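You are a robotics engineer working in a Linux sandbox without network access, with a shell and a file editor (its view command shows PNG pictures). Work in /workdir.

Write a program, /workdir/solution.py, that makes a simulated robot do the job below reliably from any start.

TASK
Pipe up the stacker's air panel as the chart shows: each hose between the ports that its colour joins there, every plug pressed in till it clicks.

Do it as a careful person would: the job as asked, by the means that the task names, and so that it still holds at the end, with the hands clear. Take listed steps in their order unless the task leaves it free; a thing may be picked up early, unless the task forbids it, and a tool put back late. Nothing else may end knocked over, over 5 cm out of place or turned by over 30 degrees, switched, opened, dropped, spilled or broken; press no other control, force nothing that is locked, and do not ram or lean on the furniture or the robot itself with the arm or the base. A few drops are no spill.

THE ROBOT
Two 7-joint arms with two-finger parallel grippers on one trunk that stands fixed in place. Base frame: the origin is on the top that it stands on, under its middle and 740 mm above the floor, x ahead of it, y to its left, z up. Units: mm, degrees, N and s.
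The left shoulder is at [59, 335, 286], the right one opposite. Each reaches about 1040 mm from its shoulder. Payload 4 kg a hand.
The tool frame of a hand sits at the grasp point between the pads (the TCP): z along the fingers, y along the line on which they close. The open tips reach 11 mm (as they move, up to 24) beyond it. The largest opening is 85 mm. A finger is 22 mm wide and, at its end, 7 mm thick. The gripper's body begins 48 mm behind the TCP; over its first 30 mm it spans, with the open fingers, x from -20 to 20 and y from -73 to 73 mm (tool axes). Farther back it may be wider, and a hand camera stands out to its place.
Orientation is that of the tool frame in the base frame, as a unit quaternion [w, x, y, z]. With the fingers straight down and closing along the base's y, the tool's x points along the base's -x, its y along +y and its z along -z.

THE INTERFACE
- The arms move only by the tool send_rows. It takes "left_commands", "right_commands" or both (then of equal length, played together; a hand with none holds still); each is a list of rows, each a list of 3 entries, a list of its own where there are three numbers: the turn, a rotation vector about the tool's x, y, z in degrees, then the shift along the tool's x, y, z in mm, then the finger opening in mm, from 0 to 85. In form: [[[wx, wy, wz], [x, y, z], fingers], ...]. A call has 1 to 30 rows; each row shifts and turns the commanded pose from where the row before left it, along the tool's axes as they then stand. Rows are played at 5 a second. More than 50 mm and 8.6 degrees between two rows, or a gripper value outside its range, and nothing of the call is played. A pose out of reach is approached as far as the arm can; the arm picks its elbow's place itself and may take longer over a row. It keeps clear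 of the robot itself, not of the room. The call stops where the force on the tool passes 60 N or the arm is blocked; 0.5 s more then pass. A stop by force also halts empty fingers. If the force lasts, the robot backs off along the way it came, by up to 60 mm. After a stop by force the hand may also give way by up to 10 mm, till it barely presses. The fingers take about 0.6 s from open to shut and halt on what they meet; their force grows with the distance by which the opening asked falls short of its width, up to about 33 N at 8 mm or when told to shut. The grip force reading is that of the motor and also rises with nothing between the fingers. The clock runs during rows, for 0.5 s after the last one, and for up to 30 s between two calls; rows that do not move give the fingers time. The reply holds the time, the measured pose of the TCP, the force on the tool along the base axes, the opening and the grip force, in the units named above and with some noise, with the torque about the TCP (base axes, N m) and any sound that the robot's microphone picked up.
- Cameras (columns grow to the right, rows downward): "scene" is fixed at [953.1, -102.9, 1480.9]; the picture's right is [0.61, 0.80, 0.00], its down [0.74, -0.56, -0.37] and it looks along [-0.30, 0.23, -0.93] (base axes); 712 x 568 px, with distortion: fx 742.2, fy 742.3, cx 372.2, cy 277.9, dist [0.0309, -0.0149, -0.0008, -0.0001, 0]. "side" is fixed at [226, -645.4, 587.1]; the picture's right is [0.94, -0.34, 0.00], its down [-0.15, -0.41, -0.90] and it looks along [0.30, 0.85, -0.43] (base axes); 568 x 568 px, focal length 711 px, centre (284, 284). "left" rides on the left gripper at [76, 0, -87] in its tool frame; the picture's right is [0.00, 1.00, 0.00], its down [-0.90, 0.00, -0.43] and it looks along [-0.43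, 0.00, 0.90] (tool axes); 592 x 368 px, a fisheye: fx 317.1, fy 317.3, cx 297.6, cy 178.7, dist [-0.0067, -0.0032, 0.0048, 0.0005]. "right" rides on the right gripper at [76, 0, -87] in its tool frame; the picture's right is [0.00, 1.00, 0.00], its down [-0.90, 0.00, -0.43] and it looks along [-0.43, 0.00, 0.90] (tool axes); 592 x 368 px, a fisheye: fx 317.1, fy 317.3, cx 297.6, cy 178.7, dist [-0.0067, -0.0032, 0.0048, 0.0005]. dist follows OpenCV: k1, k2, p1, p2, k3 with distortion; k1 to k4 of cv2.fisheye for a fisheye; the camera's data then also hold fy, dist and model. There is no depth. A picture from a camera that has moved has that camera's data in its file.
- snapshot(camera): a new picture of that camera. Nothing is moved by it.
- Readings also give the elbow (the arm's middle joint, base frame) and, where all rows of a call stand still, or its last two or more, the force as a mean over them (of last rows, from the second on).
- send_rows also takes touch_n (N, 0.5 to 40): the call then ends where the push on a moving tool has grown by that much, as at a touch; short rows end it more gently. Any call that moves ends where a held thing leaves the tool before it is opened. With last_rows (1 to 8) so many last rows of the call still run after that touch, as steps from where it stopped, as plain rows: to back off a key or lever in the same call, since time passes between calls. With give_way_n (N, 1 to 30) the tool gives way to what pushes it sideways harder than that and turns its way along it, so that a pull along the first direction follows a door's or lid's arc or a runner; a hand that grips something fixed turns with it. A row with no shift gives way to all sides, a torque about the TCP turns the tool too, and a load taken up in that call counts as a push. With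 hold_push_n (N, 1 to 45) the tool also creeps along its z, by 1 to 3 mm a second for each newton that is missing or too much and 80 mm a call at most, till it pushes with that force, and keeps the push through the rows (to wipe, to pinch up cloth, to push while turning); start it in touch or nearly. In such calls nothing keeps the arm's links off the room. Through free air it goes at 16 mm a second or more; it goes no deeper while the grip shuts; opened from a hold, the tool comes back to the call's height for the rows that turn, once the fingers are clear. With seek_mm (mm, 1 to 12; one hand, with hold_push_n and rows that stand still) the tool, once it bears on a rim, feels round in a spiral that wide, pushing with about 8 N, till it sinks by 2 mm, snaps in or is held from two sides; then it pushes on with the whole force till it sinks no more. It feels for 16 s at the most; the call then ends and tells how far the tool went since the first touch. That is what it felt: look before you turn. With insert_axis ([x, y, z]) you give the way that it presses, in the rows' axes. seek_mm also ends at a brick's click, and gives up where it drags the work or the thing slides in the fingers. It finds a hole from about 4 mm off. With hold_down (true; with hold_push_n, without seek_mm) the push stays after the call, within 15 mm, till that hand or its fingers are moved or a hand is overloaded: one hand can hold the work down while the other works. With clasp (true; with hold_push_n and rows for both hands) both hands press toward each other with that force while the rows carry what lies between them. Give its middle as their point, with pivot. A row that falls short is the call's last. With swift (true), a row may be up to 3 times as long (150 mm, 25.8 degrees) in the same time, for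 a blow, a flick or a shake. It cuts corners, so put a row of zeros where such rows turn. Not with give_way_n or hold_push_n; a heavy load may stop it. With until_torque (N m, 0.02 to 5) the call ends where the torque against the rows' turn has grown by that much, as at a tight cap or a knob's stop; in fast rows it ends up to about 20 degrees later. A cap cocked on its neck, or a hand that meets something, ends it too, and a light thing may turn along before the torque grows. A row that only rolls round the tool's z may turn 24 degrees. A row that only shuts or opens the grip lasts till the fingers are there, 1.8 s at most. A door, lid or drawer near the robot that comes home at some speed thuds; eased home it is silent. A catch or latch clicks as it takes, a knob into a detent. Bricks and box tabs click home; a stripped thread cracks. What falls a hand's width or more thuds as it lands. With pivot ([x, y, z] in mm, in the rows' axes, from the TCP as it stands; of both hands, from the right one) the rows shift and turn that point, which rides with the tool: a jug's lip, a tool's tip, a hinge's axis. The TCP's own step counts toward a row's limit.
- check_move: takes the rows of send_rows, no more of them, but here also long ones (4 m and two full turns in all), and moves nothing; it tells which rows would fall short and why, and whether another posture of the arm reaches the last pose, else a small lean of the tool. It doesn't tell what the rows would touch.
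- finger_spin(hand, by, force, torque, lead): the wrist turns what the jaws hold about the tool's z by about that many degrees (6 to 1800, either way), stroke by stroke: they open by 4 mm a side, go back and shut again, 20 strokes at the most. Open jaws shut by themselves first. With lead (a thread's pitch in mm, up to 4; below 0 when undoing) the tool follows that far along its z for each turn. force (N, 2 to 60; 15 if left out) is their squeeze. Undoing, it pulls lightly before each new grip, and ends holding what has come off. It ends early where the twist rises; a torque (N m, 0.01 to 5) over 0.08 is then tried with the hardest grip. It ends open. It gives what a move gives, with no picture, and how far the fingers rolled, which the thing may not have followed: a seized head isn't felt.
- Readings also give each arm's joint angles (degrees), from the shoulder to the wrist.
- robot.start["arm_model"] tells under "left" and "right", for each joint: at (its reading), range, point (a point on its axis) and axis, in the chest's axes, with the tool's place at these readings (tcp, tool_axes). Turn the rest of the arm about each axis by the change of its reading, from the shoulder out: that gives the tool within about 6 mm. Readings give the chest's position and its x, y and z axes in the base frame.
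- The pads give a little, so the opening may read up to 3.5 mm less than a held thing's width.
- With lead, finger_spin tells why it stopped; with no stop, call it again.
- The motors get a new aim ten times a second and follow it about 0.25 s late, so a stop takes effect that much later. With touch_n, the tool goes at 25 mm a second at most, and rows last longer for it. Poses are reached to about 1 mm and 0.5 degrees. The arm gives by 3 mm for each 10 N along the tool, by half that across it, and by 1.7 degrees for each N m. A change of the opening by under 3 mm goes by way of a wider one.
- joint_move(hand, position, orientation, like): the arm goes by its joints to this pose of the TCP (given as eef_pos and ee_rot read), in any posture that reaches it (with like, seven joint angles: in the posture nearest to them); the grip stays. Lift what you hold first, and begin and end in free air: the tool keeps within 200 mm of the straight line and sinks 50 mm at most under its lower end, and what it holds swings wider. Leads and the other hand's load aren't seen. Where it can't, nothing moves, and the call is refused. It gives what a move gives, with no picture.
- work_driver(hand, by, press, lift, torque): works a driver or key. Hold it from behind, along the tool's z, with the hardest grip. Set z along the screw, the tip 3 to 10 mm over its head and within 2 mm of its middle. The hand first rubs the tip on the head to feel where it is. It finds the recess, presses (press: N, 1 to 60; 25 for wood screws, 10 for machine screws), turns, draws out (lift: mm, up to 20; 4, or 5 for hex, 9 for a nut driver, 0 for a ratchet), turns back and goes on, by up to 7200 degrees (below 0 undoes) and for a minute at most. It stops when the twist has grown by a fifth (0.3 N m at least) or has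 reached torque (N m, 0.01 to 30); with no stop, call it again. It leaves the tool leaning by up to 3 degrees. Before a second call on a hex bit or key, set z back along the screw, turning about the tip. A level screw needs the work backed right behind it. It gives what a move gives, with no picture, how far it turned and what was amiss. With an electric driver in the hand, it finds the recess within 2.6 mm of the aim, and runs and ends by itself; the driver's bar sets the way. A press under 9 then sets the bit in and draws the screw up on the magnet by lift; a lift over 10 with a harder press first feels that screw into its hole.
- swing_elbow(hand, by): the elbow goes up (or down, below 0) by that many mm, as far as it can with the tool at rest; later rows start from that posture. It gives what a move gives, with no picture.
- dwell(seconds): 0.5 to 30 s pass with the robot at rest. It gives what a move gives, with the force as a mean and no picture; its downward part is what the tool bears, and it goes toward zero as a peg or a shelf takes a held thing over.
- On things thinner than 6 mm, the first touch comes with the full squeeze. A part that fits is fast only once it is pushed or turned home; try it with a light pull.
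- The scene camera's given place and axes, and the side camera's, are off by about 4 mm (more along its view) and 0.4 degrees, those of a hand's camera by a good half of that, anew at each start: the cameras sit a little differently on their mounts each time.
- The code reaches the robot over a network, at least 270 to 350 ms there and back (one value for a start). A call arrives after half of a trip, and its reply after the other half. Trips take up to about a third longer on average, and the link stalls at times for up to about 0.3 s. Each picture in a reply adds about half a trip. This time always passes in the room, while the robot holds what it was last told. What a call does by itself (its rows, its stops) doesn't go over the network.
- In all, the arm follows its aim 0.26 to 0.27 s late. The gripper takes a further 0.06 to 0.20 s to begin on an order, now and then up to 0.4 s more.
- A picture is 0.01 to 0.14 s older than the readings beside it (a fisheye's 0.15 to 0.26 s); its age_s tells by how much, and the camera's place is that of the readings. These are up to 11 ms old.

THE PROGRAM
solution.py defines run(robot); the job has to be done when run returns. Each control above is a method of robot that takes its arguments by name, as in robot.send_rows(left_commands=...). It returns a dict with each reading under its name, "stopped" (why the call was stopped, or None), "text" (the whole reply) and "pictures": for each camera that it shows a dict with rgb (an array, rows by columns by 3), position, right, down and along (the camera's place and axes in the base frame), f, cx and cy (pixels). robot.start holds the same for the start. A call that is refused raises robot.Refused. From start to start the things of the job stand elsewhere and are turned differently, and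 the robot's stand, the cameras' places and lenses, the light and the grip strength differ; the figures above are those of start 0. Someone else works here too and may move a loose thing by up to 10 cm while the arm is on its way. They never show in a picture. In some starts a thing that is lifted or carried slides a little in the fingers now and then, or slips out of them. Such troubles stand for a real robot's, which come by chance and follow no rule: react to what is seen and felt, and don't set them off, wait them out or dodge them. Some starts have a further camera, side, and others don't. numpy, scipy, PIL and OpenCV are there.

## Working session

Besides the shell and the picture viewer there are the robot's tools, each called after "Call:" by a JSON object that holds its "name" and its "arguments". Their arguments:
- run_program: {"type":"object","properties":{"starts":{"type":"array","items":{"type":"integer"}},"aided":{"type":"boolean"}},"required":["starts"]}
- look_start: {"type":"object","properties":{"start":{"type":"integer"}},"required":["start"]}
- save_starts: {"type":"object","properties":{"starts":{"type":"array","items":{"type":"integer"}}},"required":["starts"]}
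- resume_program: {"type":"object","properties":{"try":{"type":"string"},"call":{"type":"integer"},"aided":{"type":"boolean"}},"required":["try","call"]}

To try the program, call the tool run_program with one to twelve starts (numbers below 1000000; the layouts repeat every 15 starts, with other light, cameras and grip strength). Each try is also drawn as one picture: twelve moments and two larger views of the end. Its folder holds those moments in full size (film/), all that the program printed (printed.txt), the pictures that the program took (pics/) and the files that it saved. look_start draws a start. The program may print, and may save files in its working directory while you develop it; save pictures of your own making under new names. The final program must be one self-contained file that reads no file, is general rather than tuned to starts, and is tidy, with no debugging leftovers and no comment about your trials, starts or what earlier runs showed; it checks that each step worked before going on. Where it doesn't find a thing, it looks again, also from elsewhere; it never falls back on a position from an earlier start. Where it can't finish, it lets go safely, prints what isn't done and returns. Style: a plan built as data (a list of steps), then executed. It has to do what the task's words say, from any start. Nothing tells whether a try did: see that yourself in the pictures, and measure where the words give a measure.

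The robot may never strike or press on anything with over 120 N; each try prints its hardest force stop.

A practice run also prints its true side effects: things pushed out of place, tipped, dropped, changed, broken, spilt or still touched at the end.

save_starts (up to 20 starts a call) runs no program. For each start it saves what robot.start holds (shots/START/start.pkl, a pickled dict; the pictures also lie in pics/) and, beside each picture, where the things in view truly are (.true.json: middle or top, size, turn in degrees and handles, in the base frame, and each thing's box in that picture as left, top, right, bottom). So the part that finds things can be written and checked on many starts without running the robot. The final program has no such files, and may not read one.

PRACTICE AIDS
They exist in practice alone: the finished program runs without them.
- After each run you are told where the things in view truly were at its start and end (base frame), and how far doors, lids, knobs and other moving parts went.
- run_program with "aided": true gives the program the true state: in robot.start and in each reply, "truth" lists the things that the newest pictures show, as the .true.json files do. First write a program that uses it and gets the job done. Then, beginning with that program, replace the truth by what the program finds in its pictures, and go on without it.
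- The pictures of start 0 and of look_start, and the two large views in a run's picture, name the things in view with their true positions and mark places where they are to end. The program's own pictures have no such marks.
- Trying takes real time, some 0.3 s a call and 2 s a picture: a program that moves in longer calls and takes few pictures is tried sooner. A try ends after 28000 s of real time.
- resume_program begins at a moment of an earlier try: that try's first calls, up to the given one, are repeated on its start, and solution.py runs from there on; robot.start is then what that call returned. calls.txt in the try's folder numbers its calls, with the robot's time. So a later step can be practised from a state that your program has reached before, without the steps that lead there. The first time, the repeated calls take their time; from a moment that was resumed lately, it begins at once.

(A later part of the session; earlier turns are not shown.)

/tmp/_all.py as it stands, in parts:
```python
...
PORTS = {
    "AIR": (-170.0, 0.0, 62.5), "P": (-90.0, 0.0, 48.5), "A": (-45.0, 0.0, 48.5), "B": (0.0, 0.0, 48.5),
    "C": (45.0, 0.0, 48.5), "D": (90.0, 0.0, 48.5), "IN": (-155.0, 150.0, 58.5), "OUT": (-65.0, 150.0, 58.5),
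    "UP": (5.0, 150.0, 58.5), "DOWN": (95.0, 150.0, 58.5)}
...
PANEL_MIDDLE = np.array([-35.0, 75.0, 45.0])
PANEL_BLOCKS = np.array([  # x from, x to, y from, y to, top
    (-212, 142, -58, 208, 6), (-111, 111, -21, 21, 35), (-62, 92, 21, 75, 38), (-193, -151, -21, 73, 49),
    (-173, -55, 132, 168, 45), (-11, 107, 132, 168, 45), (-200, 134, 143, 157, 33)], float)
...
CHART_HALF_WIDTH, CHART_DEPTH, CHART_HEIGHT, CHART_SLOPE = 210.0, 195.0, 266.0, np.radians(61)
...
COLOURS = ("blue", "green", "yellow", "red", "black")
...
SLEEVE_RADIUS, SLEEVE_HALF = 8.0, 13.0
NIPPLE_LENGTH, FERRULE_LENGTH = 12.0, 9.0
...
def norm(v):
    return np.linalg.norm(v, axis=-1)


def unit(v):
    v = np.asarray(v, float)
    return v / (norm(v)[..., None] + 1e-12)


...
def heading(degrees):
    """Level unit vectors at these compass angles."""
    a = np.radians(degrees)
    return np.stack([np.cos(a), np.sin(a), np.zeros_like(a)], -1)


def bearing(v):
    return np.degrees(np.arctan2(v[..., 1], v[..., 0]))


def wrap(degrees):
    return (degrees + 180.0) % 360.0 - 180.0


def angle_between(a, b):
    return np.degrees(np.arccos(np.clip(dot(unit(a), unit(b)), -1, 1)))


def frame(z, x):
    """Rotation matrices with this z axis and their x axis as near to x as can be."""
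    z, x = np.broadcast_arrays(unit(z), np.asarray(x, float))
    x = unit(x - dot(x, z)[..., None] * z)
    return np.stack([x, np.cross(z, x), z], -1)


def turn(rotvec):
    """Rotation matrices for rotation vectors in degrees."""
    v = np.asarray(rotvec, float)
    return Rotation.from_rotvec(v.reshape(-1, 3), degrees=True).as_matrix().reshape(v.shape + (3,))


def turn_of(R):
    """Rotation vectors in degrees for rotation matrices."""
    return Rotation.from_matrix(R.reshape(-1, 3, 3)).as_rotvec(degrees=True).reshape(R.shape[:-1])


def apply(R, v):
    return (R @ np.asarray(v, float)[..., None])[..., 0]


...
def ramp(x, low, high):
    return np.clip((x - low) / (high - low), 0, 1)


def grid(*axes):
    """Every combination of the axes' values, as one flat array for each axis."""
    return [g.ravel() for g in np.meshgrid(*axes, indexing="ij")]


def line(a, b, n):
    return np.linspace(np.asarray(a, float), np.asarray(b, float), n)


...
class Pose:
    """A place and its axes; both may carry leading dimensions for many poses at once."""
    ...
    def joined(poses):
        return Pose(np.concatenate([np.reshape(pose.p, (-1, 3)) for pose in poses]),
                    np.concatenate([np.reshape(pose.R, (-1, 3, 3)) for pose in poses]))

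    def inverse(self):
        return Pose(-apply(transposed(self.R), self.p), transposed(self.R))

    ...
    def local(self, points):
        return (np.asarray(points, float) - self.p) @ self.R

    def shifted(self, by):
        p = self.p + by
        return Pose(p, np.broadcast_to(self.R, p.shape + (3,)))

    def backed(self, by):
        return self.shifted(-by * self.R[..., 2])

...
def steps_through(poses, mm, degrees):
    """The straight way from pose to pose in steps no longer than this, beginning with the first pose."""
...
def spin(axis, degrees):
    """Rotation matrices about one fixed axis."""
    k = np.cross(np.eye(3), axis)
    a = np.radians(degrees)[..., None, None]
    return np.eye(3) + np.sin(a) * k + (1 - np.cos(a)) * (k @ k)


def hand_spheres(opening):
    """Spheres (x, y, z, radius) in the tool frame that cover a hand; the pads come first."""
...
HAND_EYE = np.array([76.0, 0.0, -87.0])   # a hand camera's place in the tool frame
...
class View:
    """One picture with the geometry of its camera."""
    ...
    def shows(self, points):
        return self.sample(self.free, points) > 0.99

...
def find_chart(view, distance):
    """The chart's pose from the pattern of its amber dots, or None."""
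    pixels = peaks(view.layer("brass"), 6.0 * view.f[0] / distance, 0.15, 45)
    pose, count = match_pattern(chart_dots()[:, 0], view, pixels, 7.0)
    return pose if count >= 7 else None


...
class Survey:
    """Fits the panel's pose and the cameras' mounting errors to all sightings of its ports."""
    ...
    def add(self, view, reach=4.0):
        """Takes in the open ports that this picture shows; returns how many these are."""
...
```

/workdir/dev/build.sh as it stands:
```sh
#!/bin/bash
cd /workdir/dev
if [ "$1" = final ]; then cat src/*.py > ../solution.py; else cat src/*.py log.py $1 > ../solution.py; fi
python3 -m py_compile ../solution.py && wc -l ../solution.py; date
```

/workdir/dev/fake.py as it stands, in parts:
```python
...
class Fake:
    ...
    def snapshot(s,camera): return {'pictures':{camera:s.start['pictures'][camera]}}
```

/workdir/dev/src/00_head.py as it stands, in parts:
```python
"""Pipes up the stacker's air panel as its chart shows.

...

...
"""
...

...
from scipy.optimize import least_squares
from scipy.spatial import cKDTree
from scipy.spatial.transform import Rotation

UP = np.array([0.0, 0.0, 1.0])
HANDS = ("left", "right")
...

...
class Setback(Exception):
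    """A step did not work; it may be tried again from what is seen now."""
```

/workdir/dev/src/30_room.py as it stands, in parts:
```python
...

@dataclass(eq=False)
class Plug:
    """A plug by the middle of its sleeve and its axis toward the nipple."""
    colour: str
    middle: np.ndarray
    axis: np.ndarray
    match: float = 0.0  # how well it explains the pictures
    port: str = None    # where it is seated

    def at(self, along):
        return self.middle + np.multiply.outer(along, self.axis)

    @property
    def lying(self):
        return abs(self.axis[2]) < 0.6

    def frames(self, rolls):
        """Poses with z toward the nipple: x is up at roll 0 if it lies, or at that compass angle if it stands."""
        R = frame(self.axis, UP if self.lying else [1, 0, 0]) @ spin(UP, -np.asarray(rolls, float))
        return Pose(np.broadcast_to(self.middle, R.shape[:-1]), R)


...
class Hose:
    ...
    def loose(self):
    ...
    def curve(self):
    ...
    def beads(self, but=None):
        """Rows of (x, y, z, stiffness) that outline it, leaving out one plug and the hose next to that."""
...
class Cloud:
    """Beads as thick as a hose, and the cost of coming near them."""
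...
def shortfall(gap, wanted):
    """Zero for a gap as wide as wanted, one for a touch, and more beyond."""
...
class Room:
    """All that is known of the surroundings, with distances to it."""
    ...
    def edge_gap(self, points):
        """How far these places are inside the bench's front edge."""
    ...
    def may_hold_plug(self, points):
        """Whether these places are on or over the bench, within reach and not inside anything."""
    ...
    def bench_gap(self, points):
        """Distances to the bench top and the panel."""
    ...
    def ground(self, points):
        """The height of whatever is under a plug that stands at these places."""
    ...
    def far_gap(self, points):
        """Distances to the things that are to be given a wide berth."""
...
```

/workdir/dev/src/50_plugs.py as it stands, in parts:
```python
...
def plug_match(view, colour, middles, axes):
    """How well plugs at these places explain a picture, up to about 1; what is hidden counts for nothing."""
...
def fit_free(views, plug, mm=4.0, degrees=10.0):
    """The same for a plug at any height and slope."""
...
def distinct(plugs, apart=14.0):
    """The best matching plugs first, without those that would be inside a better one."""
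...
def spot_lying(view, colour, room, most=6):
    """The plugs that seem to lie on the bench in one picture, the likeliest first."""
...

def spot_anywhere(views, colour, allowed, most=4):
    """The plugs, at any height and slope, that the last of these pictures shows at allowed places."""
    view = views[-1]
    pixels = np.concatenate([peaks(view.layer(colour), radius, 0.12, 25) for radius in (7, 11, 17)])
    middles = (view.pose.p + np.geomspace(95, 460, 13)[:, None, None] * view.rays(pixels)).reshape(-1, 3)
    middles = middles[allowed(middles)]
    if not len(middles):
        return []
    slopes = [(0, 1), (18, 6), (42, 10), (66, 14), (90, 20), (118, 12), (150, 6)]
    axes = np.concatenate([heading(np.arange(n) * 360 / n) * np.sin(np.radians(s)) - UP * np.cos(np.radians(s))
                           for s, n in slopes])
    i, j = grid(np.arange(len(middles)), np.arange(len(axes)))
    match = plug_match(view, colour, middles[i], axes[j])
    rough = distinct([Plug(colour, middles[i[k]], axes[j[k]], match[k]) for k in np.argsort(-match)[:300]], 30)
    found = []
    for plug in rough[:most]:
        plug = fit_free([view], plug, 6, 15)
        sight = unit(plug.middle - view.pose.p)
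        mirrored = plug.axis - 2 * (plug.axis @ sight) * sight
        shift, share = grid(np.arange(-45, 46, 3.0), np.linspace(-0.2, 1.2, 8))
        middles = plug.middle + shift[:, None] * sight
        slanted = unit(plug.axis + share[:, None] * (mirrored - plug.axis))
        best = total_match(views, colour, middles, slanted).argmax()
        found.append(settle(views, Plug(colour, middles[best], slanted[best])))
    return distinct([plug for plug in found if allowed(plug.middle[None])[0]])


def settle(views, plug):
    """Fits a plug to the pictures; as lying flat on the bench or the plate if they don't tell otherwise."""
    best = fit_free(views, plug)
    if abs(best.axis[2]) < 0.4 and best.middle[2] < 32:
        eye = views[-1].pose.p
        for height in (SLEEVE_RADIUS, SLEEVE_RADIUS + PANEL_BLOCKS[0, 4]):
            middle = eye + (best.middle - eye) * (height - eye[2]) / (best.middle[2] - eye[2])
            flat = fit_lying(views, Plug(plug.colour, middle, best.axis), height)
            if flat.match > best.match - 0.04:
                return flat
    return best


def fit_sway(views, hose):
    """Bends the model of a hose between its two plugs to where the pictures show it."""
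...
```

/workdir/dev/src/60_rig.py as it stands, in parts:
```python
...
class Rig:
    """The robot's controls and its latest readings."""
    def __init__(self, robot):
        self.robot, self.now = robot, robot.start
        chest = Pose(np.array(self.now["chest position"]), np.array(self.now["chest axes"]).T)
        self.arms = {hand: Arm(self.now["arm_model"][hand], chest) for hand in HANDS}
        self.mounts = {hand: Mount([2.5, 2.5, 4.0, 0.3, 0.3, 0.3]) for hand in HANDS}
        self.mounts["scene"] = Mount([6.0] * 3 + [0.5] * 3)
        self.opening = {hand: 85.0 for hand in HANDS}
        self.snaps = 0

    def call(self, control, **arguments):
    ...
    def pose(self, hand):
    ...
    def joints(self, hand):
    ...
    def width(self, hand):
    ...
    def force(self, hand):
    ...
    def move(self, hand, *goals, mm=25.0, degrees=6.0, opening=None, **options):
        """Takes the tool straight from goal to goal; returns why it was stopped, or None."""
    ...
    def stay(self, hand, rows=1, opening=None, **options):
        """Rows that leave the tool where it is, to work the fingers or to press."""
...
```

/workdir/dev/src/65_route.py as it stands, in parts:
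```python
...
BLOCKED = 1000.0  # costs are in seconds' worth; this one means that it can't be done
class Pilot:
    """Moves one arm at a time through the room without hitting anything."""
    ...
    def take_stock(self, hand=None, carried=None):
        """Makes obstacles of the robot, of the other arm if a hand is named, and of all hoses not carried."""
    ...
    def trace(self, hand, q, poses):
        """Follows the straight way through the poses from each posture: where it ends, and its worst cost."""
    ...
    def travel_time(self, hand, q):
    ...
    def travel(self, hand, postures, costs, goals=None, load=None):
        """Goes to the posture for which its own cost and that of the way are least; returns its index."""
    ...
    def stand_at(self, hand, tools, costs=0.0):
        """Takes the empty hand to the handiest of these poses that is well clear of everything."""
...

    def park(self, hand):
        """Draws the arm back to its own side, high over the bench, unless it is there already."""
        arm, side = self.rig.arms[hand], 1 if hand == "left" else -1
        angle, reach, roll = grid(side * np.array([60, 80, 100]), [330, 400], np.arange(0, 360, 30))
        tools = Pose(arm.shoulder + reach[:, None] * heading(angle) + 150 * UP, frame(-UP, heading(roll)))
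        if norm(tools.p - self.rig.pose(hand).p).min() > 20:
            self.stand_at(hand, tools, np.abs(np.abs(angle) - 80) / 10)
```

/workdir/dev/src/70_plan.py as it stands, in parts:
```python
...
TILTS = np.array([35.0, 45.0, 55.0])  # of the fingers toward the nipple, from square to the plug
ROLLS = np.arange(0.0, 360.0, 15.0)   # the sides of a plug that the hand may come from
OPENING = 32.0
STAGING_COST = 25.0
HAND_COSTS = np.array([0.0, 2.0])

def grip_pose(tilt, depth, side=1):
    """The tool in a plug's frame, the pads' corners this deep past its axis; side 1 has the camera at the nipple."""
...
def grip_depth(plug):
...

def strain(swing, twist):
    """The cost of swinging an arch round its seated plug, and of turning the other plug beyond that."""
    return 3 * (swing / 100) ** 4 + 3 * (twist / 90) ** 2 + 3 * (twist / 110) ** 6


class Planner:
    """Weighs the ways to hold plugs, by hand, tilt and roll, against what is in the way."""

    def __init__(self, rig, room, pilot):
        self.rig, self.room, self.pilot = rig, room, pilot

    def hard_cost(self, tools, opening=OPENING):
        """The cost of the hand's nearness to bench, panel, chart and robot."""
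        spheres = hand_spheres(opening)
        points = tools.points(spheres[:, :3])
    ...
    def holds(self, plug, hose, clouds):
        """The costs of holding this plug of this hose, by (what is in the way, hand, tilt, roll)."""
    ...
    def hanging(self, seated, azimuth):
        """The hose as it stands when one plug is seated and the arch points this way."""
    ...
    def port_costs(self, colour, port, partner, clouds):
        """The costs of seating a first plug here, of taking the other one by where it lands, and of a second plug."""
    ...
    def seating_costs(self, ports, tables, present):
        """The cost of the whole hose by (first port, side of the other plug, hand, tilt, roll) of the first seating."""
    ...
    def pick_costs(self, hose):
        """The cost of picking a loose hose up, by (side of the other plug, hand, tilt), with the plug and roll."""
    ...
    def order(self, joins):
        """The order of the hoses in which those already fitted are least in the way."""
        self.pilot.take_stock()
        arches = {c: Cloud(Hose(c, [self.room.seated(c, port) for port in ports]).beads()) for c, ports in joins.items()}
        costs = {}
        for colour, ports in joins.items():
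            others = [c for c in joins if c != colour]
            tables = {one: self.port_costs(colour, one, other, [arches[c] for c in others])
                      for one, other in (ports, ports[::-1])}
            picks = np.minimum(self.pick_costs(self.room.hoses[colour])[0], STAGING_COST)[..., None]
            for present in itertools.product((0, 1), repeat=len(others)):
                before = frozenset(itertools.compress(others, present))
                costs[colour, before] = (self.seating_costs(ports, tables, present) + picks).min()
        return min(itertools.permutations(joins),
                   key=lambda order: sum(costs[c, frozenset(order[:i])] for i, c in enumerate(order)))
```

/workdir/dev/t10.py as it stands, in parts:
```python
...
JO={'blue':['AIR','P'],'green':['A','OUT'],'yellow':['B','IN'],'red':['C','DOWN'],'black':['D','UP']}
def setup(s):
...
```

```bash
cd /workdir/dev && python3 - <<'EOF'
p='src/65_route.py'; s=open(p).read()
a=s.index("    def park(self, hand):")
s=s[:a]+'''    def park(self, hand):
        """Takes the arm back to about where it began, or above that."""
        self.stand_at(hand, self.rig.home[hand].shifted(np.array([[0], [70], [140], [210]]) * UP), [1.5, 1, 0, 0])


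'''
open(p,'w').write(s)
p='src/60_rig.py'; s=open(p).read()
s=s.replace("        self.snaps = 0\n","        self.home = {hand: self.pose(hand) for hand in HANDS}\n        self.snaps = 0\n")
open(p,'w').write(s)
p='src/70_plan.py'; s=open(p).read()
s=s.replace('''class Planner:
''','''@dataclass
class Handling:
    """One way to take a plug and bring it somewhere."""
    hand: str
    plug: Plug
    start: Pose           # the plug's frame as it is taken
    grip: Pose            # the tool in that frame
    way: list             # the frames that it then passes in straight lines
    cost: float
    port: str = None
    seat: Pose = None     # the plug's frame in that port
    stands: tuple = None  # postures to come in from, with their costs and tool poses


class Planner:
''')
s+='''    def complete(self, option):
        """Adds to a handling the postures from which the arm can do all of it, and the least cost of these."""
        hand, pilot, arm = option.hand, self.pilot, self.rig.arms[option.hand]
        tool = option.start * option.grip
        q = arm.postures(Pose.joined([tool]))[1]
        if not len(q):
            option.cost = BLOCKED
            return option
        end, costs = pilot.trace(hand, q, [tool] + [pose * option.grip for pose in option.way])
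        if option.seat is not None and len(option.way) == 1:
            over, over_costs, _ = self.over_port(hand, option.seat * option.grip)
            costs += (np.abs(end[:, None] - over).max(-1) / 40 + over_costs).min(-1, initial=BLOCKED)
        stands = [tool.backed(70), tool.backed(45)]
        if option.plug.lying:
            stands[1:] = [tool.backed(25).shifted(55 * UP), tool.backed(-15).shifted(75 * UP)]
        traced = [pilot.trace(hand, q, [tool, stand]) for stand in stands]
        option.stands = (np.concatenate([q for q, _ in traced]),
                         np.concatenate([np.maximum(costs, cost) + i for i, (_, cost) in enumerate(traced)]),
                         Pose.joined([stand for stand in stands for _ in q]))
        option.cost += (option.stands[1] + 0.2 * pilot.travel_time(hand, option.stands[0])).min()
        return option

    def over_port(self, hand, tool):
        """The postures from which the tool can come straight down to this pose, their costs and tool poses."""
        q = self.rig.arms[hand].postures(Pose.joined([tool]))[1]
        if not len(q):
            return q, np.zeros(0), tool
        tools, postures, costs = [tool], [q], [np.zeros(len(q))]
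        for lift in (140, 220, 300):
            tools.append(tool.shifted(lift * UP))
            q, cost = self.pilot.trace(hand, q, tools[-2:])
            postures.append(q)
            costs.append(np.maximum(cost, costs[-1]))
        return np.concatenate(postures[1:]), np.concatenate(costs[1:]), Pose.joined([t for t in tools[1:] for _ in q])

    def best(self, options, most):
        """The cheapest of the first few handlings once their postures are worked out, or None."""
        best = None
        for tried, option in enumerate(options):
            if option.cost >= BLOCKED or best is not None and (tried >= most or option.cost > best.cost - 1):
                break
            if self.complete(option).cost < (BLOCKED if best is None else best.cost):
                best = option
        return best

    def first_plug(self, hose, ports):
        """How to seat one plug of a hose that lies loose, or None if it is better laid out anew."""
        self.pilot.take_stock(carried=hose.colour)
        tables = {one: self.port_costs(hose.colour, one, other, [self.pilot.cloud]) for one, other in (ports, ports[::-1])}
        picks, choices = self.pick_costs(hose)
        costs = self.seating_costs(ports, tables, [1]) + picks[..., None] + BLOCKED * (picks[..., None] > STAGING_COST)

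        def options():
            for port, side, hand, tilt, roll in cheapest(costs, 40):
                plug, pick_roll = choices[side, hand, tilt]
                start, seat = plug.frames(pick_roll), self.room.seated(hose.colour, ports[port]).frames(ROLLS[roll])
                yield Handling(HANDS[hand], plug, start, grip_pose(TILTS[tilt], grip_depth(plug)), [start.shifted(100 * UP)],
                               costs[port, side, hand, tilt, roll], ports[port], seat)

        return self.best(options(), 6)

    def second_plug(self, hose, port):
        """How to seat the plug that hangs from the arch, or None."""
        self.pilot.take_stock(carried=hose.colour)
        anchor, plug, seated = hose.seated[0], hose.loose[0], self.room.seated(hose.colour, port)
        takes = self.holds(plug, hose, [self.pilot.cloud]).sum(0)
        seats = self.holds(seated, Hose(hose.colour, [anchor, seated]), [self.pilot.cloud]).sum(0)
        starts, ends = plug.frames(ROLLS), seated.frames(ROLLS)
        swing = wrap(bearing(seated.middle - anchor.middle) - bearing(plug.middle - anchor.middle))
        upright = turn(unit(np.cross(plug.axis, -UP)) * angle_between(plug.axis, -UP))
        twist = wrap(ROLLS - bearing(apply(upright, starts.R[..., 0]))[:, None] - swing)
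        costs = takes[..., None] + seats[:, :, None] + strain(swing, twist)

        def options():
            for hand, tilt, i, j in cheapest(costs, 60):
                grip = grip_pose(TILTS[tilt], grip_depth(plug))
                way, cost = self.way_round(anchor, starts[i], ends[j], swing + twist[i, j], grip)
                yield Handling(HANDS[hand], plug, starts[i], grip, way, costs[hand, tilt, i, j] + cost, port, ends[j])

        return self.best(options(), 8)

    def way_round(self, anchor, start, seat, yaw, grip):
        """The best way for a plug round the hose's seated end to just over its port, and its cost."""
        share = np.linspace(0, 1, 7)
        out = [(pose.p - anchor.middle) * [1, 1, 0] for pose in (start, seat)]
        angle = bearing(out[0]) + share * wrap(bearing(out[1]) - bearing(out[0]))
        tip = turn_of(turn(-yaw * UP) @ seat.R @ start.R.T)
        R = turn(share[:, None] * yaw * UP) @ turn(ramp(share, -0.1, 0.6)[:, None] * tip) @ start.R
        best = (None, np.inf)
        for height, bulge in zip(*grid([115, 160, 205, 245, 280], [0, -25, 45, 90])):
            radius = norm(out[0]) + share * (norm(out[1]) - norm(out[0])) + bulge * np.sin(np.pi * share)
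            level = np.maximum(height * np.array([0.85, 1, 1, 1, 1, 1, 0.85]), max(start.p[2], seat.p[2]) + 40)
            places = anchor.middle * [1, 1, 0] + radius[:, None] * heading(angle) + level[:, None] * UP
            way = [Pose(p, r) for p, r in zip(places, R)] + [seat.shifted(HOVER * UP)]
            frames = steps_through([start, *way], 22, 15)[1:]
            tools, spheres = frames * grip, hand_spheres(16)
            touch = (self.pilot.cloud.cost(frames.points([[0, 0, s] for s in (20, 0, -25, -60)]), 7, 25) * 2
                     + self.pilot.cloud.cost(tools.points(spheres[:, :3]), spheres[:, 3], 16)
                     + Cloud(Hose(anchor.colour, [anchor]).beads()).cost(tools.points(spheres[:, :3]), spheres[:, 3], 16))
            taut = np.hypot(radius, 1.25 * (level - anchor.middle[2])).max()
            cost = touch.max() + self.hard_cost(tools[2:], 16).max() + 15 * ramp(taut, 240, 320) ** 2 + height / 200
            best = min(best, (way, cost + BLOCKED * (taut > 320) + abs(bulge) / 200), key=lambda found: found[1])
        return best

    def places(self, hose, plug, area):
        """Frames in which this plug could lie on the bench, its hose inside the area, and their costs."""
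        shape = plug.frames(0).local(np.concatenate([hose.curve()[::3]] + [p.at(np.array([22, -12])) for p in hose.plugs]))
        if not plug.lying:
            shape = shape * [0, 1, 1]
        x, y, yaw = grid(np.arange(-330, 331, 30), np.arange(-330, 331, 30), ROLLS)
        frames = Pose(plug.middle * [1, 1, 0] + np.stack([x, y, SLEEVE_RADIUS + 0 * x], -1), frame(heading(yaw), UP))
        points = frames.points(shape) * [1, 1, 0] + SLEEVE_RADIUS * UP
        outside = (points[..., :2] @ area[:, :2].T + area[:, 2]).max((1, 2))
        frames, points, outside = (v[outside < 40] for v in (frames, points, outside))
        body = frames.points([[0, 0, 24], [0, 0, 0], [0, 0, -35]])
        costs = (4 * ramp(outside, 0, 40) + 10 * shortfall(self.room.bench_gap(points + 14 * UP).min(-1), 12)
                 + 20 * shortfall(self.room.far_gap(points).min(-1), 50) + self.pilot.cloud.cost(points, 4, 20).clip(0, 4)
                 + 8 * self.pilot.cloud.cost(body, 10, 25) + BLOCKED * (self.room.edge_gap(points).min(-1) < 30)
                 + BLOCKED * (self.room.ground(frames.points(18 * np.vstack([np.eye(3), -np.eye(3)]))).max(-1) > 0))
        costs += norm(frames.p - plug.middle) / 80 + angle_between(frames.R[..., 2], plug.axis) / 60
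        keep = np.argsort(costs)[:600]
        return frames[keep], costs[keep]

    def staging(self, hose, area):
        """How to lay a hose out anew so that it can be picked up at a useful tilt, or None."""
        self.pilot.take_stock(carried=hose.colour)
        cloud, options = self.pilot.cloud, []
        for plug in hose.plugs:
            rolls = [-12, 0, 12] if plug.lying and plug.middle[2] < 20 else ROLLS
            tilt, side, roll = grid([-60, -45, -30, -15, 15, 40], [1, -1], rolls)
            grips = grip_pose(tilt, grip_depth(plug), side)
            takes = self.rate(plug.frames(roll) * grips, Cloud(hose.beads(plug)), [cloud]).sum(0)
            takes += np.abs(wrap(roll)) / 4 * plug.lying + 0.5 * (side < 0) + 20 * ramp(plug.match, 0.65, 0.4)
            frames, costs = self.places(hose, plug, area)
            costs = costs + self.rate(frames * grip_pose(45, 7.0), Cloud(), [cloud]).sum(0).min(0) * 2
            frames, costs = frames[np.argsort(costs)[:40]], np.sort(costs)[:40]
            for hand, i in cheapest(takes, 8):
                start = plug.frames(roll[i])
                ends = frames * Pose(0 * UP, spin(UP, -roll[i] * (plug.lying and abs(roll[i]) < 15)))
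                total = takes[hand, i] + costs + self.rate(ends * grips[i], Cloud(), [cloud]).sum(0)[hand]
                for j, in cheapest(total, 3):
                    lift = (55 + self.room.ground(line(start.p, ends.p[j], 12)).max()) * UP
                    way = [start.shifted(lift), ends[j].shifted(lift), ends[j]]
                    options.append(Handling(HANDS[hand], plug, start, grips[i], way, total[j]))
        return self.best(sorted(options, key=lambda option: option.cost), 6)


'''
s=s.replace('''        return min(itertools.permutations(joins),
                   key=lambda order: sum(costs[c, frozenset(order[:i])] for i, c in enumerate(order)))


''','''        return min(itertools.permutations(joins),
                   key=lambda order: sum(costs[c, frozenset(order[:i])] for i, c in enumerate(order)))

''')
s=s.replace('''def strain(''','''def cheapest(costs, most):
    """The indices of the lowest costs that aren't blocked, lowest first."""
    order = np.argsort(costs, None)[:most]
    return zip(*np.unravel_index(order[costs.ravel()[order] < BLOCKED], costs.shape))


def strain(''')
s=s.replace("OPENING = 32.0\n","OPENING = 32.0\nHOVER = NIPPLE_LENGTH + 12.0          # over its seat, where a plug is looked at once more\n")
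open(p,'w').write(s)
EOF
sed -i 's/^from scipy.spatial import cKDTree/from scipy.spatial import ConvexHull, cKDTree/' src/00_head.py
cat > src/80_job.py <<'EOF'
# ---------------------------------------------------------------- the job

FOUND = 0.55  # the least match at which a plug counts as seen


@dataclass
class Hold:
    """A plug in the fingers."""
    hand: str
    plug: Plug
    grip: Pose  # the tool in the plug's frame


class Job:
    def __init__(self, robot):
        self.rig, self.room = Rig(robot), Room()
        self.pilot = Pilot(self.rig, self.room)
        self.planner = Planner(self.rig, self.room, self.pilot)
        self.survey = Survey(self.room, self.rig.mounts)
        self.hand, self.surveyed = "left", set()
        self.joins, self.area, self.hold = {}, None, None
        self.views = []  # the hand pictures since anything was last moved

    # ---- looking

    def look(self):
        self.views.append(self.rig.look(self.hand))
        return self.views[-1]

    def look_at(self, target, *sides, **rate):
        self.views.append(self.pilot.look_at(self.hand, target, *sides, **rate))
        return self.views[-1]

    def find_panel(self):
        self.room.panel = self.scene_panel = find_panel(self.rig.look("scene"))
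        if self.room.panel is None:
            raise Setback("the panel isn't in view")

    def read_chart(self):
        room, colours = self.room, {}
        for attempt in range(6):
            target = room.panel.points([0, 350, 130]) if room.chart is None else room.chart.points([0, 70, 125])
            front = bearing(-room.panel.R[:, 1]) + np.array([-30, 0, 30])
            view = self.look_at(target, [360 + 25 * attempt], [45, 55], front, rate=self.unlike(self.views))
            chart = find_chart(view, norm(view.pose.p - target))
            if chart is not None:
                room.chart = chart
                colours.update(read_chart(view, chart))
            self.joins = {c: [port for port in colours if colours[port] == c] for c in COLOURS}
            if all(len(ports) == 2 for ports in self.joins.values()):
                return
        raise Setback("the chart can't be read")

    @staticmethod
    def unlike(views):
        """A cost for tool poses that are turned like those of these pictures."""
        return lambda tools: sum(8 * shortfall(norm(turn_of(view.tool.R.T @ tools.R)), 130) for view in views)

    def survey_ports(self):
        """Looks at the ports from several sides, to learn the panel's pose and how the hand's camera sits."""
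        taken = []
        for attempt in range(7):
            shift, distance = [(0, 270), (-70, 210), (70, 210)][attempt % 3]
            view = self.look_at(self.room.panel.points(PANEL_MIDDLE + [shift, 0, 0]), [distance, distance + 60], [55, 70, 85],
                                range(0, 360, 45), rate=self.unlike(taken))
            taken.append(view)
            self.survey.add(view, 7 if self.survey.sightings else 14)
            if sum(seen.mount is view.mount for seen, _, _ in self.survey.sightings) >= 3:
                break
        if not self.survey.sightings:
            raise Setback("the ports can't be made out")
        self.surveyed.add(self.hand)

    def use(self, hand):
        if hand != self.hand:
            self.pilot.park(self.hand)
            self.hand = hand
        if hand not in self.surveyed:
            views = list(self.views)
            self.survey_ports()
            self.views = views

    def find_hoses(self):
        scene = self.rig.look("scene")
        scene.mount.correction = scene.given.inverse() * self.room.panel * self.scene_panel.inverse() * scene.given
        for colour, hose in self.room.hoses.items():
            spotted = [plug for view in [scene, *self.views] for plug in spot_lying(view, colour, self.room, 4)]
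            hose.plugs = [plug for plug in distinct(spotted, 16) if plug.match > 0.42][:2]
        known = [self.room.panel.points([(x, y, 0) for x in PANEL_BLOCKS[0, :2] for y in PANEL_BLOCKS[0, 2:4]]),
                 self.room.chart.points([[-CHART_HALF_WIDTH, 0, 0], [CHART_HALF_WIDTH, 0, 0]])]
        self.area = ConvexHull(np.concatenate(known + [hose.curve() for hose in self.room.hoses.values()])[:, :2]).equations

    def refresh(self, hose):
        """Updates a hose's loose plugs from the newest picture, and from older ones where they agree with it."""
        view, room = self.views[-1], self.room

        def allowed(points):
            apart = [norm(points - plug.middle) > 18 for plug in hose.seated]
            return np.all([room.may_hold_plug(points), points[:, 2] > -25, *apart], 0)

        guesses = [settle([view], plug) for plug in spot_lying(view, hose.colour, room, 3)]
        guesses += spot_anywhere([view], hose.colour, allowed)
        found = []
        for plug in distinct(guesses)[:4]:
            if plug.match > 0.4 and allowed(plug.middle[None])[0]:
                found.append(triangulate(self.views[-4:], plug))
        found = [plug for plug in distinct(found) if plug.match > FOUND and allowed(plug.middle[None])[0]]
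        unseen = [plug for plug in hose.loose if not view.shows(plug.at(np.array([-12, 12]))).all()
                  and all(norm(plug.middle - other.middle) > 25 for other in found)]
        hose.plugs = (hose.seated + found + unseen)[:2]
        return [plug for plug in hose.loose if plug in found]

    def locate(self, hose):
        """Looks at a hose's loose plugs until one of them is seen from two sides."""
        for attempt in range(4):
            if not hose.loose:
                raise Setback(f"no loose {hose.colour} plug is in view")
            target = np.mean([plug.middle for plug in hose.loose], 0)
            sights = [unit(view.pose.p - target) for view in self.views[-2:] if view.shows(target)]

            def rate(tools):
                eyes = tools.points([HAND_EYE])[:, 0]
                return norm(eyes - target) / 40 + sum(20 * shortfall(angle_between(eyes - target, s), 70) for s in sights)

            self.look_at(target, [170, 220, 290], [45, 60] if hose.loose[0].lying else [30, 42, 55], rate=rate)
            seen = self.refresh(hose)
            if seen and (seen[0].lying or seen[0].sides >= 2):
                return
        raise Setback(f"the {hose.colour} plug can't be made out")

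    # ---- handling

    def take(self, option):
        """Closes the fingers on a plug, after a last look at it from close by."""
        rig, hand, hose = self.rig, option.hand, self.room.hoses[option.plug.colour]
        self.use(hand)
        if abs(rig.width(hand) - OPENING) > 3:
            rig.stay(hand, opening=OPENING)
        self.pilot.take_stock(hand)
        self.pilot.travel(hand, *option.stands)
        self.look()
        plug = min(self.refresh(hose), key=lambda p: norm(p.middle - option.plug.middle), default=None)
        if plug is None or norm(plug.middle - option.plug.middle) > 18 or angle_between(plug.axis, option.plug.axis) > 20:
            raise Setback(f"the {hose.colour} plug isn't where it was")
        place = Pose(plug.middle, frame(plug.axis, option.start.R[:, 0]))
        tool = place * option.grip
        near = tool.shifted(22 * unit(rig.pose(hand).p - tool.p))
        self.views = []
        rig.move(hand, near, mm=12)
        rig.move(hand, tool, mm=5, touch_n=6)
        if norm(rig.pose(hand).p - tool.p) > 3.5:
            raise Setback(f"the fingers met something on their way to the {hose.colour} plug")
        rig.stay(hand, opening=0)
        if not 13.5 < rig.width(hand) < 17.5:
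            raise Setback(f"the fingers closed to {rig.width(hand):.0f} mm, not on the {hose.colour} plug")
        inside = rig.pose(hand).inverse() * place
        flat = np.array([1, 0, 1])
        self.hold = Hold(hand, plug, Pose(inside.p * flat, frame(inside.R[:, 2] * flat, inside.R[:, 0] * flat)).inverse())
        self.look()

    def carry(self, *frames, **options):
        """Takes the held plug straight through these frames."""
        stopped = self.rig.move(self.hand, *(pose * self.hold.grip for pose in frames), **options)
        if stopped or self.rig.width(self.hand) < 12:
            raise Setback(f"carrying the {self.hold.plug.colour} plug failed: {stopped}")

    def load_cost(self, option):
        """A cost for tool poses by what the hose that hangs from the fingers would come near."""
        hose, room, plug_frame = self.room.hoses[option.plug.colour], self.room, self.hold.grip.inverse()
        other = hose.other(self.hold.plug)
        side = 1 if other is None else np.sign(option.start.local(other.middle)[1])
        shape = np.array([(0, 0, 25), (0, 0, -60), (0, 3, -120), (0, 10, -175), (0, 35, -195), (0, 55, -160),
                          (0, 60, -100), (0, 60, -40), (0, 60, 20)]) * [1, side, 1]
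        droop = np.array([0, 5, 15, 25, 35, 45, 55, 60, 65])[:, None] * UP

        def cost(tools):
            frames = tools * plug_frame
            points = frames.points(shape) - droop
            gaps = np.minimum(room.bench_gap(points) + 25, room.far_gap(points) - 10).min(-1)
            upset = ramp(frames.R[..., 2, 0], -0.1, -0.7) + ramp(frames.R[..., 2, 2], 0.3, 0.9)
            return (shortfall(gaps.clip(-20), 50) + self.pilot.cloud.cost(points, 12, 35) + 0.7 * upset
                    + 0.6 * ramp(room.edge_gap(points).mean(-1), 90, 0) + 0.15 * ramp(frames.p[..., 2], 150, 500))

        return cost

    def press_in(self, option):
        """From just over its port, presses the held plug in till it clicks, and lets go of it."""
        rig, hand, hose = self.rig, self.hand, self.room.hoses[option.plug.colour]
        self.look()
        tool = option.seat * self.hold.grip
        snaps = rig.snaps
        rig.move(hand, tool.shifted((NIPPLE_LENGTH + 3) * UP), mm=6)
        rig.move(hand, tool.shifted(-2 * UP), mm=2.5, touch_n=4)
        for push in (20, 28):
            rig.stay(hand, 3, hold_push_n=push, seek_mm=5, insert_axis=(tool.R.T @ -UP).tolist())
            if rig.snaps > snaps:
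                break
        else:
            raise Setback(f"the {hose.colour} plug didn't click into {option.port}")
        seated = self.room.seated(hose.colour, option.port)
        hose.plugs = [seated if plug is self.hold.plug else plug for plug in hose.plugs]
        self.let_go()
        return seated

    def let_go(self):
        self.rig.stay(self.hand, opening=OPENING)
        self.rig.move(self.hand, self.rig.pose(self.hand).backed(65), mm=12)
        self.hold, self.views = None, []
        self.look()

    def stage(self, hose):
        option = self.planner.staging(hose, self.area)
        if option is None:
            raise Setback(f"the {hose.colour} hose is out of reach")
        self.take(option)
        *way, end = option.way
        self.carry(*way, end.shifted(12 * UP), mm=15)
        self.rig.move(self.hand, end * self.hold.grip, mm=4, touch_n=4)
        moved = end * option.start.inverse()
        hose.plugs = [Plug(hose.colour, moved.points(plug.middle), moved.R @ plug.axis, plug.match) for plug in hose.plugs]
        self.let_go()

    def seat_first(self, hose):
        self.locate(hose)
        option = self.planner.first_plug(hose, self.joins[hose.colour])
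        if option is None:
            self.stage(hose)
            self.locate(hose)
            option = self.planner.first_plug(hose, self.joins[hose.colour])
            if option is None:
                raise Setback(f"the {hose.colour} hose can't be picked up as it lies")
        self.take(option)
        self.carry(*option.way, mm=15)
        self.pilot.take_stock(self.hand, hose.colour)
        self.pilot.travel(self.hand, *self.planner.over_port(self.hand, option.seat * self.hold.grip), self.load_cost(option))
        self.carry(option.seat.shifted(HOVER * UP), mm=15)
        other = hose.other(self.hold.plug)
        side = 1 if other is None else np.sign(option.start.local(other.middle)[1])
        seated = self.press_in(option)
        hose.plugs = self.planner.hanging(seated, bearing(side * option.seat.R[:, 1])).plugs

    def seat_second(self, hose):
        expected = hose.plugs
        if not self.views or not self.refresh(hose):
            hose.plugs = expected
        self.locate(hose)
        port = next(port for port in self.joins[hose.colour] if port != hose.seated[0].port)
        option = self.planner.second_plug(hose, port)
        if option is None:
            raise Setback(f"the second {hose.colour} plug can't be reached")
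        self.take(option)
        self.carry(*option.way, mm=10, touch_n=7)
        self.press_in(option)
        fit_sway([self.views[-1], self.rig.look("scene")], hose)

    def fit(self, colour):
        hose = self.room.hoses[colour]
        if not hose.seated:
            self.seat_first(hose)
        if len(hose.seated) < 2:
            self.seat_second(hose)

    def recover(self):
        self.let_go()


@dataclass
class Step:
    what: str
    action: object
    arguments: tuple = ()
    tries: int = 3


def execute(job, plan):
    """Does the steps in turn, each again after a setback; returns those that stay undone."""
    undone = []
    for step in plan:
        for _ in range(step.tries):
            try:
                step.action(*step.arguments)
                break
            except Setback as setback:
                print(f"{step.what}: {setback}")
                job.recover()
        else:
            undone.append(step.what)
    return undone


def run(robot):
    job = Job(robot)
    undone = execute(job, [Step("find the panel", job.find_panel), Step("read the chart", job.read_chart),
                           Step("survey the ports", job.survey_ports), Step("find the hoses", job.find_hoses)])
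    if not undone:
        undone = execute(job, [Step(f"fit the {colour} hose", job.fit, (colour,)) for colour in job.planner.order(job.joins)])
    print("Not done: " + "; ".join(undone) if undone else "All hoses are in.")
EOF
python3 - <<'EOF'
p='/workdir/dev/src/50_plugs.py'; s=open(p).read()
a=s.index("    found = []\n    for plug in rough[:most]:"); b=s.index("def settle(")
s=s[:a]+'''    return [settle([view], fit_free([view], plug, 6, 15)) for plug in rough[:most]]


def triangulate(views, plug):
    """Refits a plug that the last picture shows, with those earlier pictures that show it in the same place."""
    view = views[-1]
    sight = unit(plug.middle - view.pose.p)
    mirrored = plug.axis - 2 * (plug.axis @ sight) * sight
    shift, share = grid(np.linspace(-0.13, 0.13, 21) * norm(plug.middle - view.pose.p), np.linspace(-0.3, 1.3, 9))
    middles = plug.middle + shift[:, None] * sight
    axes = unit(plug.axis + share[:, None] * (mirrored - plug.axis))
    matches = np.array([plug_match(other, plug.colour, middles, axes) for other in views])
    best = matches.clip(0.2).sum(0).argmax()
    agreeing = [other for other, match in zip(views[:-1], matches[:, best]) if match > 0.3]
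    if not agreeing:
        return plug
    refit = settle(agreeing + [view], Plug(plug.colour, middles[best], axes[best]))
    matches = [plug_match(other, plug.colour, refit.middle[None], refit.axis[None])[0] for other in [*agreeing, view]]
    if matches[-1] < plug.match - 0.12 or max(matches[:-1]) < 0.45:
        return plug
    refit.match = max(matches)
    refit.sides = 1 + any(angle_between(refit.middle - other.pose.p, sight) > 22 for other in agreeing)
    return refit


'''+s[b:]
s=s.replace('''def spot_anywhere(views, colour, allowed, most=4):
    """The plugs, at any height and slope, that the last of these pictures shows at allowed places."""
    view = views[-1]
''','''def spot_anywhere(view, colour, allowed, most=3):
    """The plugs, at any height and slope, that one picture seems to show at allowed places."""
''')
open(p,'w').write(s)
p='/workdir/dev/src/80_job.py'; s=open(p).read()
s=s.replace("spot_anywhere([view], ","spot_anywhere(view, ")
open(p,'w').write(s)
p='/workdir/dev/src/30_room.py'; s=open(p).read()
s=s.replace("    port: str = None    # where it is seated\n","    port: str = None    # where it is seated\n    sides: int = 1      # from how many sides it was seen\n")
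open(p,'w').write(s)
EOF
cat > log.py <<'EOF'


# ---- dev logging
import pickle, time, sys, traceback
np.set_printoptions(precision=1, suppress=True, linewidth=250)
_F=open('log.txt','w'); _print=print; _T0=time.time()
def L(*a): _print(*a,file=_F,flush=True)
def print(*a): _print(f'#{_S["n"]}',*a,flush=True); L('!!',*a)
_S={'n':0,'cpu':0,'col':None,'job':None}
_call=Rig.call; _move=Rig.move
def _c(self,control,**k):
    t=time.time(); cpu=time.process_time()-_S['cpu']
    try:
        r=_call(self,control,**k)
    finally:
        _S['n']+=1; _S['cpu']=time.process_time()
    h=k.get('hand') or ('left' if 'left_commands' in k else 'right')
    n=self.now; ex=' '.join(f'{a[:5]}={b}' for a,b in k.items() if a in('touch_n','hold_push_n','seek_mm'))
    like=' dq %.0f'%np.abs(np.array(k['like'])-self.joints(h)).max() if 'like' in k else ' rows %d'%len(k.get(h+'_commands',[]))
    L(f"   #{_S['n']} t={n['time']:.0f} cpu {cpu:.0f} real {time.time()-t:.0f} {h[0]}{like} {ex} p{self.pose(h).p} q{self.joints(h).round().astype(int)} F{self.force(h)} w{self.width(h)} {n.get('heard','')} {[v for a,v in n.items() if 'first touch' in a] or ''} {(r or '')[:110]}")
    if 'seek_mm' in k: L('      text:',[l for l in n['text'].split('\n') if not any(l.startswith(x) for x in('left_','right_','chest','time'))])
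    return r
def _m(self,hand,*goals,**k):
    r=_move(self,hand,*goals,**k); T=self.pose(hand)
    L(f"      miss {T.p-goals[-1].p} {norm(turn_of(T.R.T@goals[-1].R)):.1f}deg")
    return r
def _true(T,col): return [t for t in T or [] if t['name']==f'{col} hose plug']
def _l(self,camera):
    cpu=time.process_time()-_S['cpu']
    r=self.robot.snapshot(camera=camera); _S['n']+=1; _S['cpu']=time.process_time()
    picture=r['pictures'][camera]
    hand = (self.pose(camera), self.width(camera)) if camera in HANDS else ()
    v=View(picture, self.mounts[camera], *hand); v.n=_S['n']; v.truth=r.get('truth')
    who='<'.join(sys._getframe(i).f_code.co_name for i in (2,3) )
    P=dict(picture); P['rgb']=cv2.imencode('.png',picture['rgb'])[1]
    j=_S['job']; hold=j and j.hold
    state=j and dict(panel=j.room.panel and (j.room.panel.p,j.room.panel.R),chart=j.room.chart and (j.room.chart.p,j.room.chart.R),
        hoses={c:[(p.middle,p.axis,p.match,p.port) for p in h.plugs] for c,h in j.room.hoses.items()},grip=hold and (hold.grip.p,hold.grip.R),col=_S['col'])
    with open('log.pkl','ab') as f: pickle.dump(dict(n=_S['n'],cam=camera,who=who,pic=P,now={k:x for k,x in self.now.items() if k not in('pictures','arm_model','text','truth')},truth=r.get('truth'),err=self.mounts[camera].error.copy(),state=state),f)
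    tp=_true(v.truth,_S['col'])
    L(f"   #{_S['n']} look {camera} ({who}) cpu {cpu:.0f} true",[(t['centre'],t['yaw'],t['tilt']) for t in tp])
    if hold and tp:
        f=self.pose(hold.hand)*hold.grip.inverse(); t=min(tp,key=lambda t:norm(t['centre']-f.p))
        L(f"      in-hand err (n,y,a) {f.local(t['centre'])-[0,0,1.5]} tilt believed {angle_between(f.R[:,2],-UP):.0f} true {t['tilt']}")
    return v
Rig.call=_c; Rig.look=_l; Rig.move=_m
def _P(p): return f"{p.middle} ax{(p.axis*100).round().astype(int)} m{p.match:.2f} s{p.sides}"
def _wrap(cls,name,before=None,after=None):
    f=getattr(cls,name)
    def g(self,*a,**k):
        if before: before(self,*a)
        r=f(self,*a,**k)
        if after: after(self,r,*a)
        return r
    setattr(cls,name,g)
def _opt(tag):
    def g(self,o,*a):
        if o is None: L(tag,None); return
        yaw=bearing(self.room.panel.R[:,0]); tilt=90-angle_between(o.grip.R[:,2],UP)
        L(f"{tag} {o.plug.colour} {o.hand} cost {o.cost:.1f} tilt {tilt:.0f} plug {self.room.panel.local(o.plug.middle)} x-from {wrap(bearing(o.start.R[:,0])-yaw):.0f}",
          f"-> {o.port} from {wrap(bearing(o.seat.R[:,0])-yaw):.0f} top {max(w.p[2] for w in o.way):.0f}" if o.port else f"-> {self.room.panel.local(o.way[-1].p)} dir {wrap(bearing(o.way[-1].R[:,2])-yaw):.0f}")
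    return g
def _ref(self,r,hose):
    tp=_true(self.views[-1].truth,hose.colour); out=[]
    for p in r:
        t=min(tp,key=lambda t:norm(t['centre']-p.middle),default=None)
        out.append(_P(p)+('' if t is None else f" err{p.at(1.5)-t['centre']} tilt {min(angle_between(p.axis,UP),angle_between(p.axis,-UP)):.0f}/{t['tilt']}"))
    L('   refresh',' | '.join(out))
_wrap(Job,'__init__',after=lambda s,r,*a:_S.update(job=s))
_wrap(Job,'fit',before=lambda s,c:(_S.update(col=c),L('== fit',c)))
_wrap(Job,'refresh',after=_ref)
_wrap(Job,'survey_ports',after=lambda s,r:L('survey',s.room.panel.p,bearing(s.room.panel.R[:,0]),s.rig.mounts[s.hand].error,[len(x[1]) for x in s.survey.sightings]))
_wrap(Job,'find_hoses',after=lambda s,r:L('hoses',*[f"\n  {c} {[_P(p) for p in h.plugs]}" for c,h in s.room.hoses.items()]))
_wrap(Planner,'order',after=lambda s,r,*a:L('order',r))
for _n in('first_plug','second_plug','staging'): _wrap(Planner,_n,after=_opt(_n))
_wrap(Pilot,'route',after=lambda s,r,h,a,b,*x:L(f'      route cost {r[0]:.1f} direct time {np.abs(a-b).max()/19:.1f} stops {len(r[1])-2}') if r[0]>np.abs(a-b).max()/19+8 else 0)
_run=run
def run(robot):
    try: _run(robot)
    finally:
        j=_S['job']
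        pickle.dump(dict(ports={p:j.room.port(p) for p in PORTS},joins=j.joins,sway={c:h.sway for c,h in j.room.hoses.items()}),open('end.pkl','wb'))
        _print(f"real {time.time()-_T0:.0f} s, cpu {time.process_time():.0f} s")
EOF
cat > t11.py <<'EOF'
from t10 import *
for s in map(int,sys.argv[1:]):
    f,rig,room,pilot,pl,ch=setup(s)
    known = [room.panel.points([(x, y, 0) for x in PANEL_BLOCKS[0, :2] for y in PANEL_BLOCKS[0, 2:4]]),room.chart.points([[-CHART_HALF_WIDTH, 0, 0], [CHART_HALF_WIDTH, 0, 0]])]
    area = ConvexHull(np.concatenate(known + [hose.curve() for hose in room.hoses.values()])[:, :2]).equations
    yaw=bearing(room.panel.R[:,0])
    def show(tag,o,t0):
        if o is None: print('  ',tag,None); return
        tilt=90-angle_between(o.grip.R[:,2],UP)
        print(f"   {tag} {o.plug.colour} {o.hand} cost {o.cost:.1f} tilt {tilt:.0f} plug {room.panel.local(o.plug.middle).round()} x-from {wrap(bearing(o.start.R[:,0])-yaw):.0f}",
          f"-> {o.port} from {wrap(bearing(o.seat.R[:,0])-yaw):.0f} top {max(w.p[2] for w in o.way):.0f}" if o.port else f"-> {room.panel.local(o.way[-1].p).round()} dir {wrap(bearing(o.way[-1].R[:,2])-yaw):.0f}",'%.1fs'%(time.time()-t0))
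    print('start',s)
    for col in pl.order(JO):
        hose=room.hoses[col]; t0=time.time(); o=pl.first_plug(hose,JO[col])
        if o is None:
            o=pl.staging(hose,area); show('stage',o,t0)
            if o is None: continue
            moved=o.way[-1]*o.start.inverse(); hose.plugs=[Plug(col,moved.points(p.middle),moved.R@p.axis,1.) for p in hose.plugs]
            t0=time.time(); o=pl.first_plug(hose,JO[col])
        show('first',o,t0)
        if o is None: continue
        side=np.sign(o.start.local(hose.other(o.plug).middle)[1])
        hose.plugs=pl.hanging(room.seated(col,o.port),bearing(side*o.seat.R[:,1])).plugs
        t0=time.time(); o2=pl.second_plug(hose,[p for p in JO[col] if p!=o.port][0]); show('second',o2,t0)
        room.hoses[col]=Hose(col,[room.seated(col,p) for p in JO[col]])
EOF
(python3 t11.py 0 > /tmp/a.txt 2>&1 &); python3 t11.py 9; sleep 15; cat /tmp/a.txt
```

```text
start 9
   first yellow left cost 12.5 tilt 45 plug [-299.  191.    8.] x-from -89 -> IN from -89 top 108 2.3s
   second yellow left cost 1.9 tilt 45 plug [-75. 151.  70.] x-from 1 -> B from -29 top 115 1.6s
   first green left cost 12.0 tilt 45 plug [-292.   37.    8.] x-from -89 -> A from -74 top 108 2.3s
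   second green left cost 4.8 tilt 45 plug [32. 22. 63.] x-from -14 -> OUT from 31 top 115 0.7s
   first blue left cost 4.7 tilt 45 plug [-289.  -79.    8.] x-from -89 -> AIR from -119 top 108 2.2s
   second blue left cost 2.1 tilt 45 plug [-100.  -39.   31.] x-from -119 -> P from -89 top 115 1.1s
   first black left cost 14.0 tilt 35 plug [226. 174.   8.] x-from -89 -> D from -119 top 108 1.7s
   second black left cost 1.8 tilt 45 plug [20. 39. 63.] x-from 46 -> UP from 16 top 115 0.5s
   first red left cost 11.7 tilt 35 plug [222. -10.   8.] x-from -89 -> DOWN from 31 top 108 1.8s
   second red left cost 4.3 tilt 55 plug [136.  81.  31.] x-from -44 -> C from -89 top 115 1.8s
start 0
   stage black left cost 8.5 tilt -15 plug [243. 115.   8.] x-from -45 -> [243. 200.   8.] dir 60 5.7s
   first black left cost 2.0 tilt 45 plug [243. 200.   8.] x-from -45 -> D from 60 top 108 1.6s
   second black left cost 1.6 tilt 45 plug [21. 40. 63.] x-from 75 -> UP from 45 top 115 0.6s
   stage red left cost 8.3 tilt -15 plug [193.   2.   8.] x-from -45 -> [172.  23.   8.] dir -105 3.8s
   first red left cost 10.8 tilt 45 plug [218.  11.   8.] x-from -45 -> C from -135 top 108 1.9s
   second red left cost 6.2 tilt 55 plug [-12.  56.  63.] x-from 165 -> DOWN from 75 top 205 1.9s
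   first green left cost 8.6 tilt 45 plug [-319.   93.    9.] x-from -45 -> A from -150 top 109 2.2s
   second green left cost 3.0 tilt 45 plug [-85.  69.  31.] x-from -165 -> OUT from -150 top 115 0.4s
   first yellow left cost 11.5 tilt 45 plug [-265.  156.    8.] x-from -45 -> IN from -135 top 108 2.5s
   second yellow left cost 12.4 tilt 45 plug [-98.  94.  31.] x-from -150 -> B from -105 top 160 0.8s
   first blue left cost 6.2 tilt 45 plug [-306.  -79.    8.] x-from -45 -> AIR from -150 top 108 2.3s
   second blue left cost 4.0 tilt 45 plug [-130.  -69.   25.] x-from -150 -> P from -105 top 115 1.6s
```

```bash
cd /workdir/dev && ./build.sh
```

```text
1832 ../solution.py
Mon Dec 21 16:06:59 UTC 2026
```

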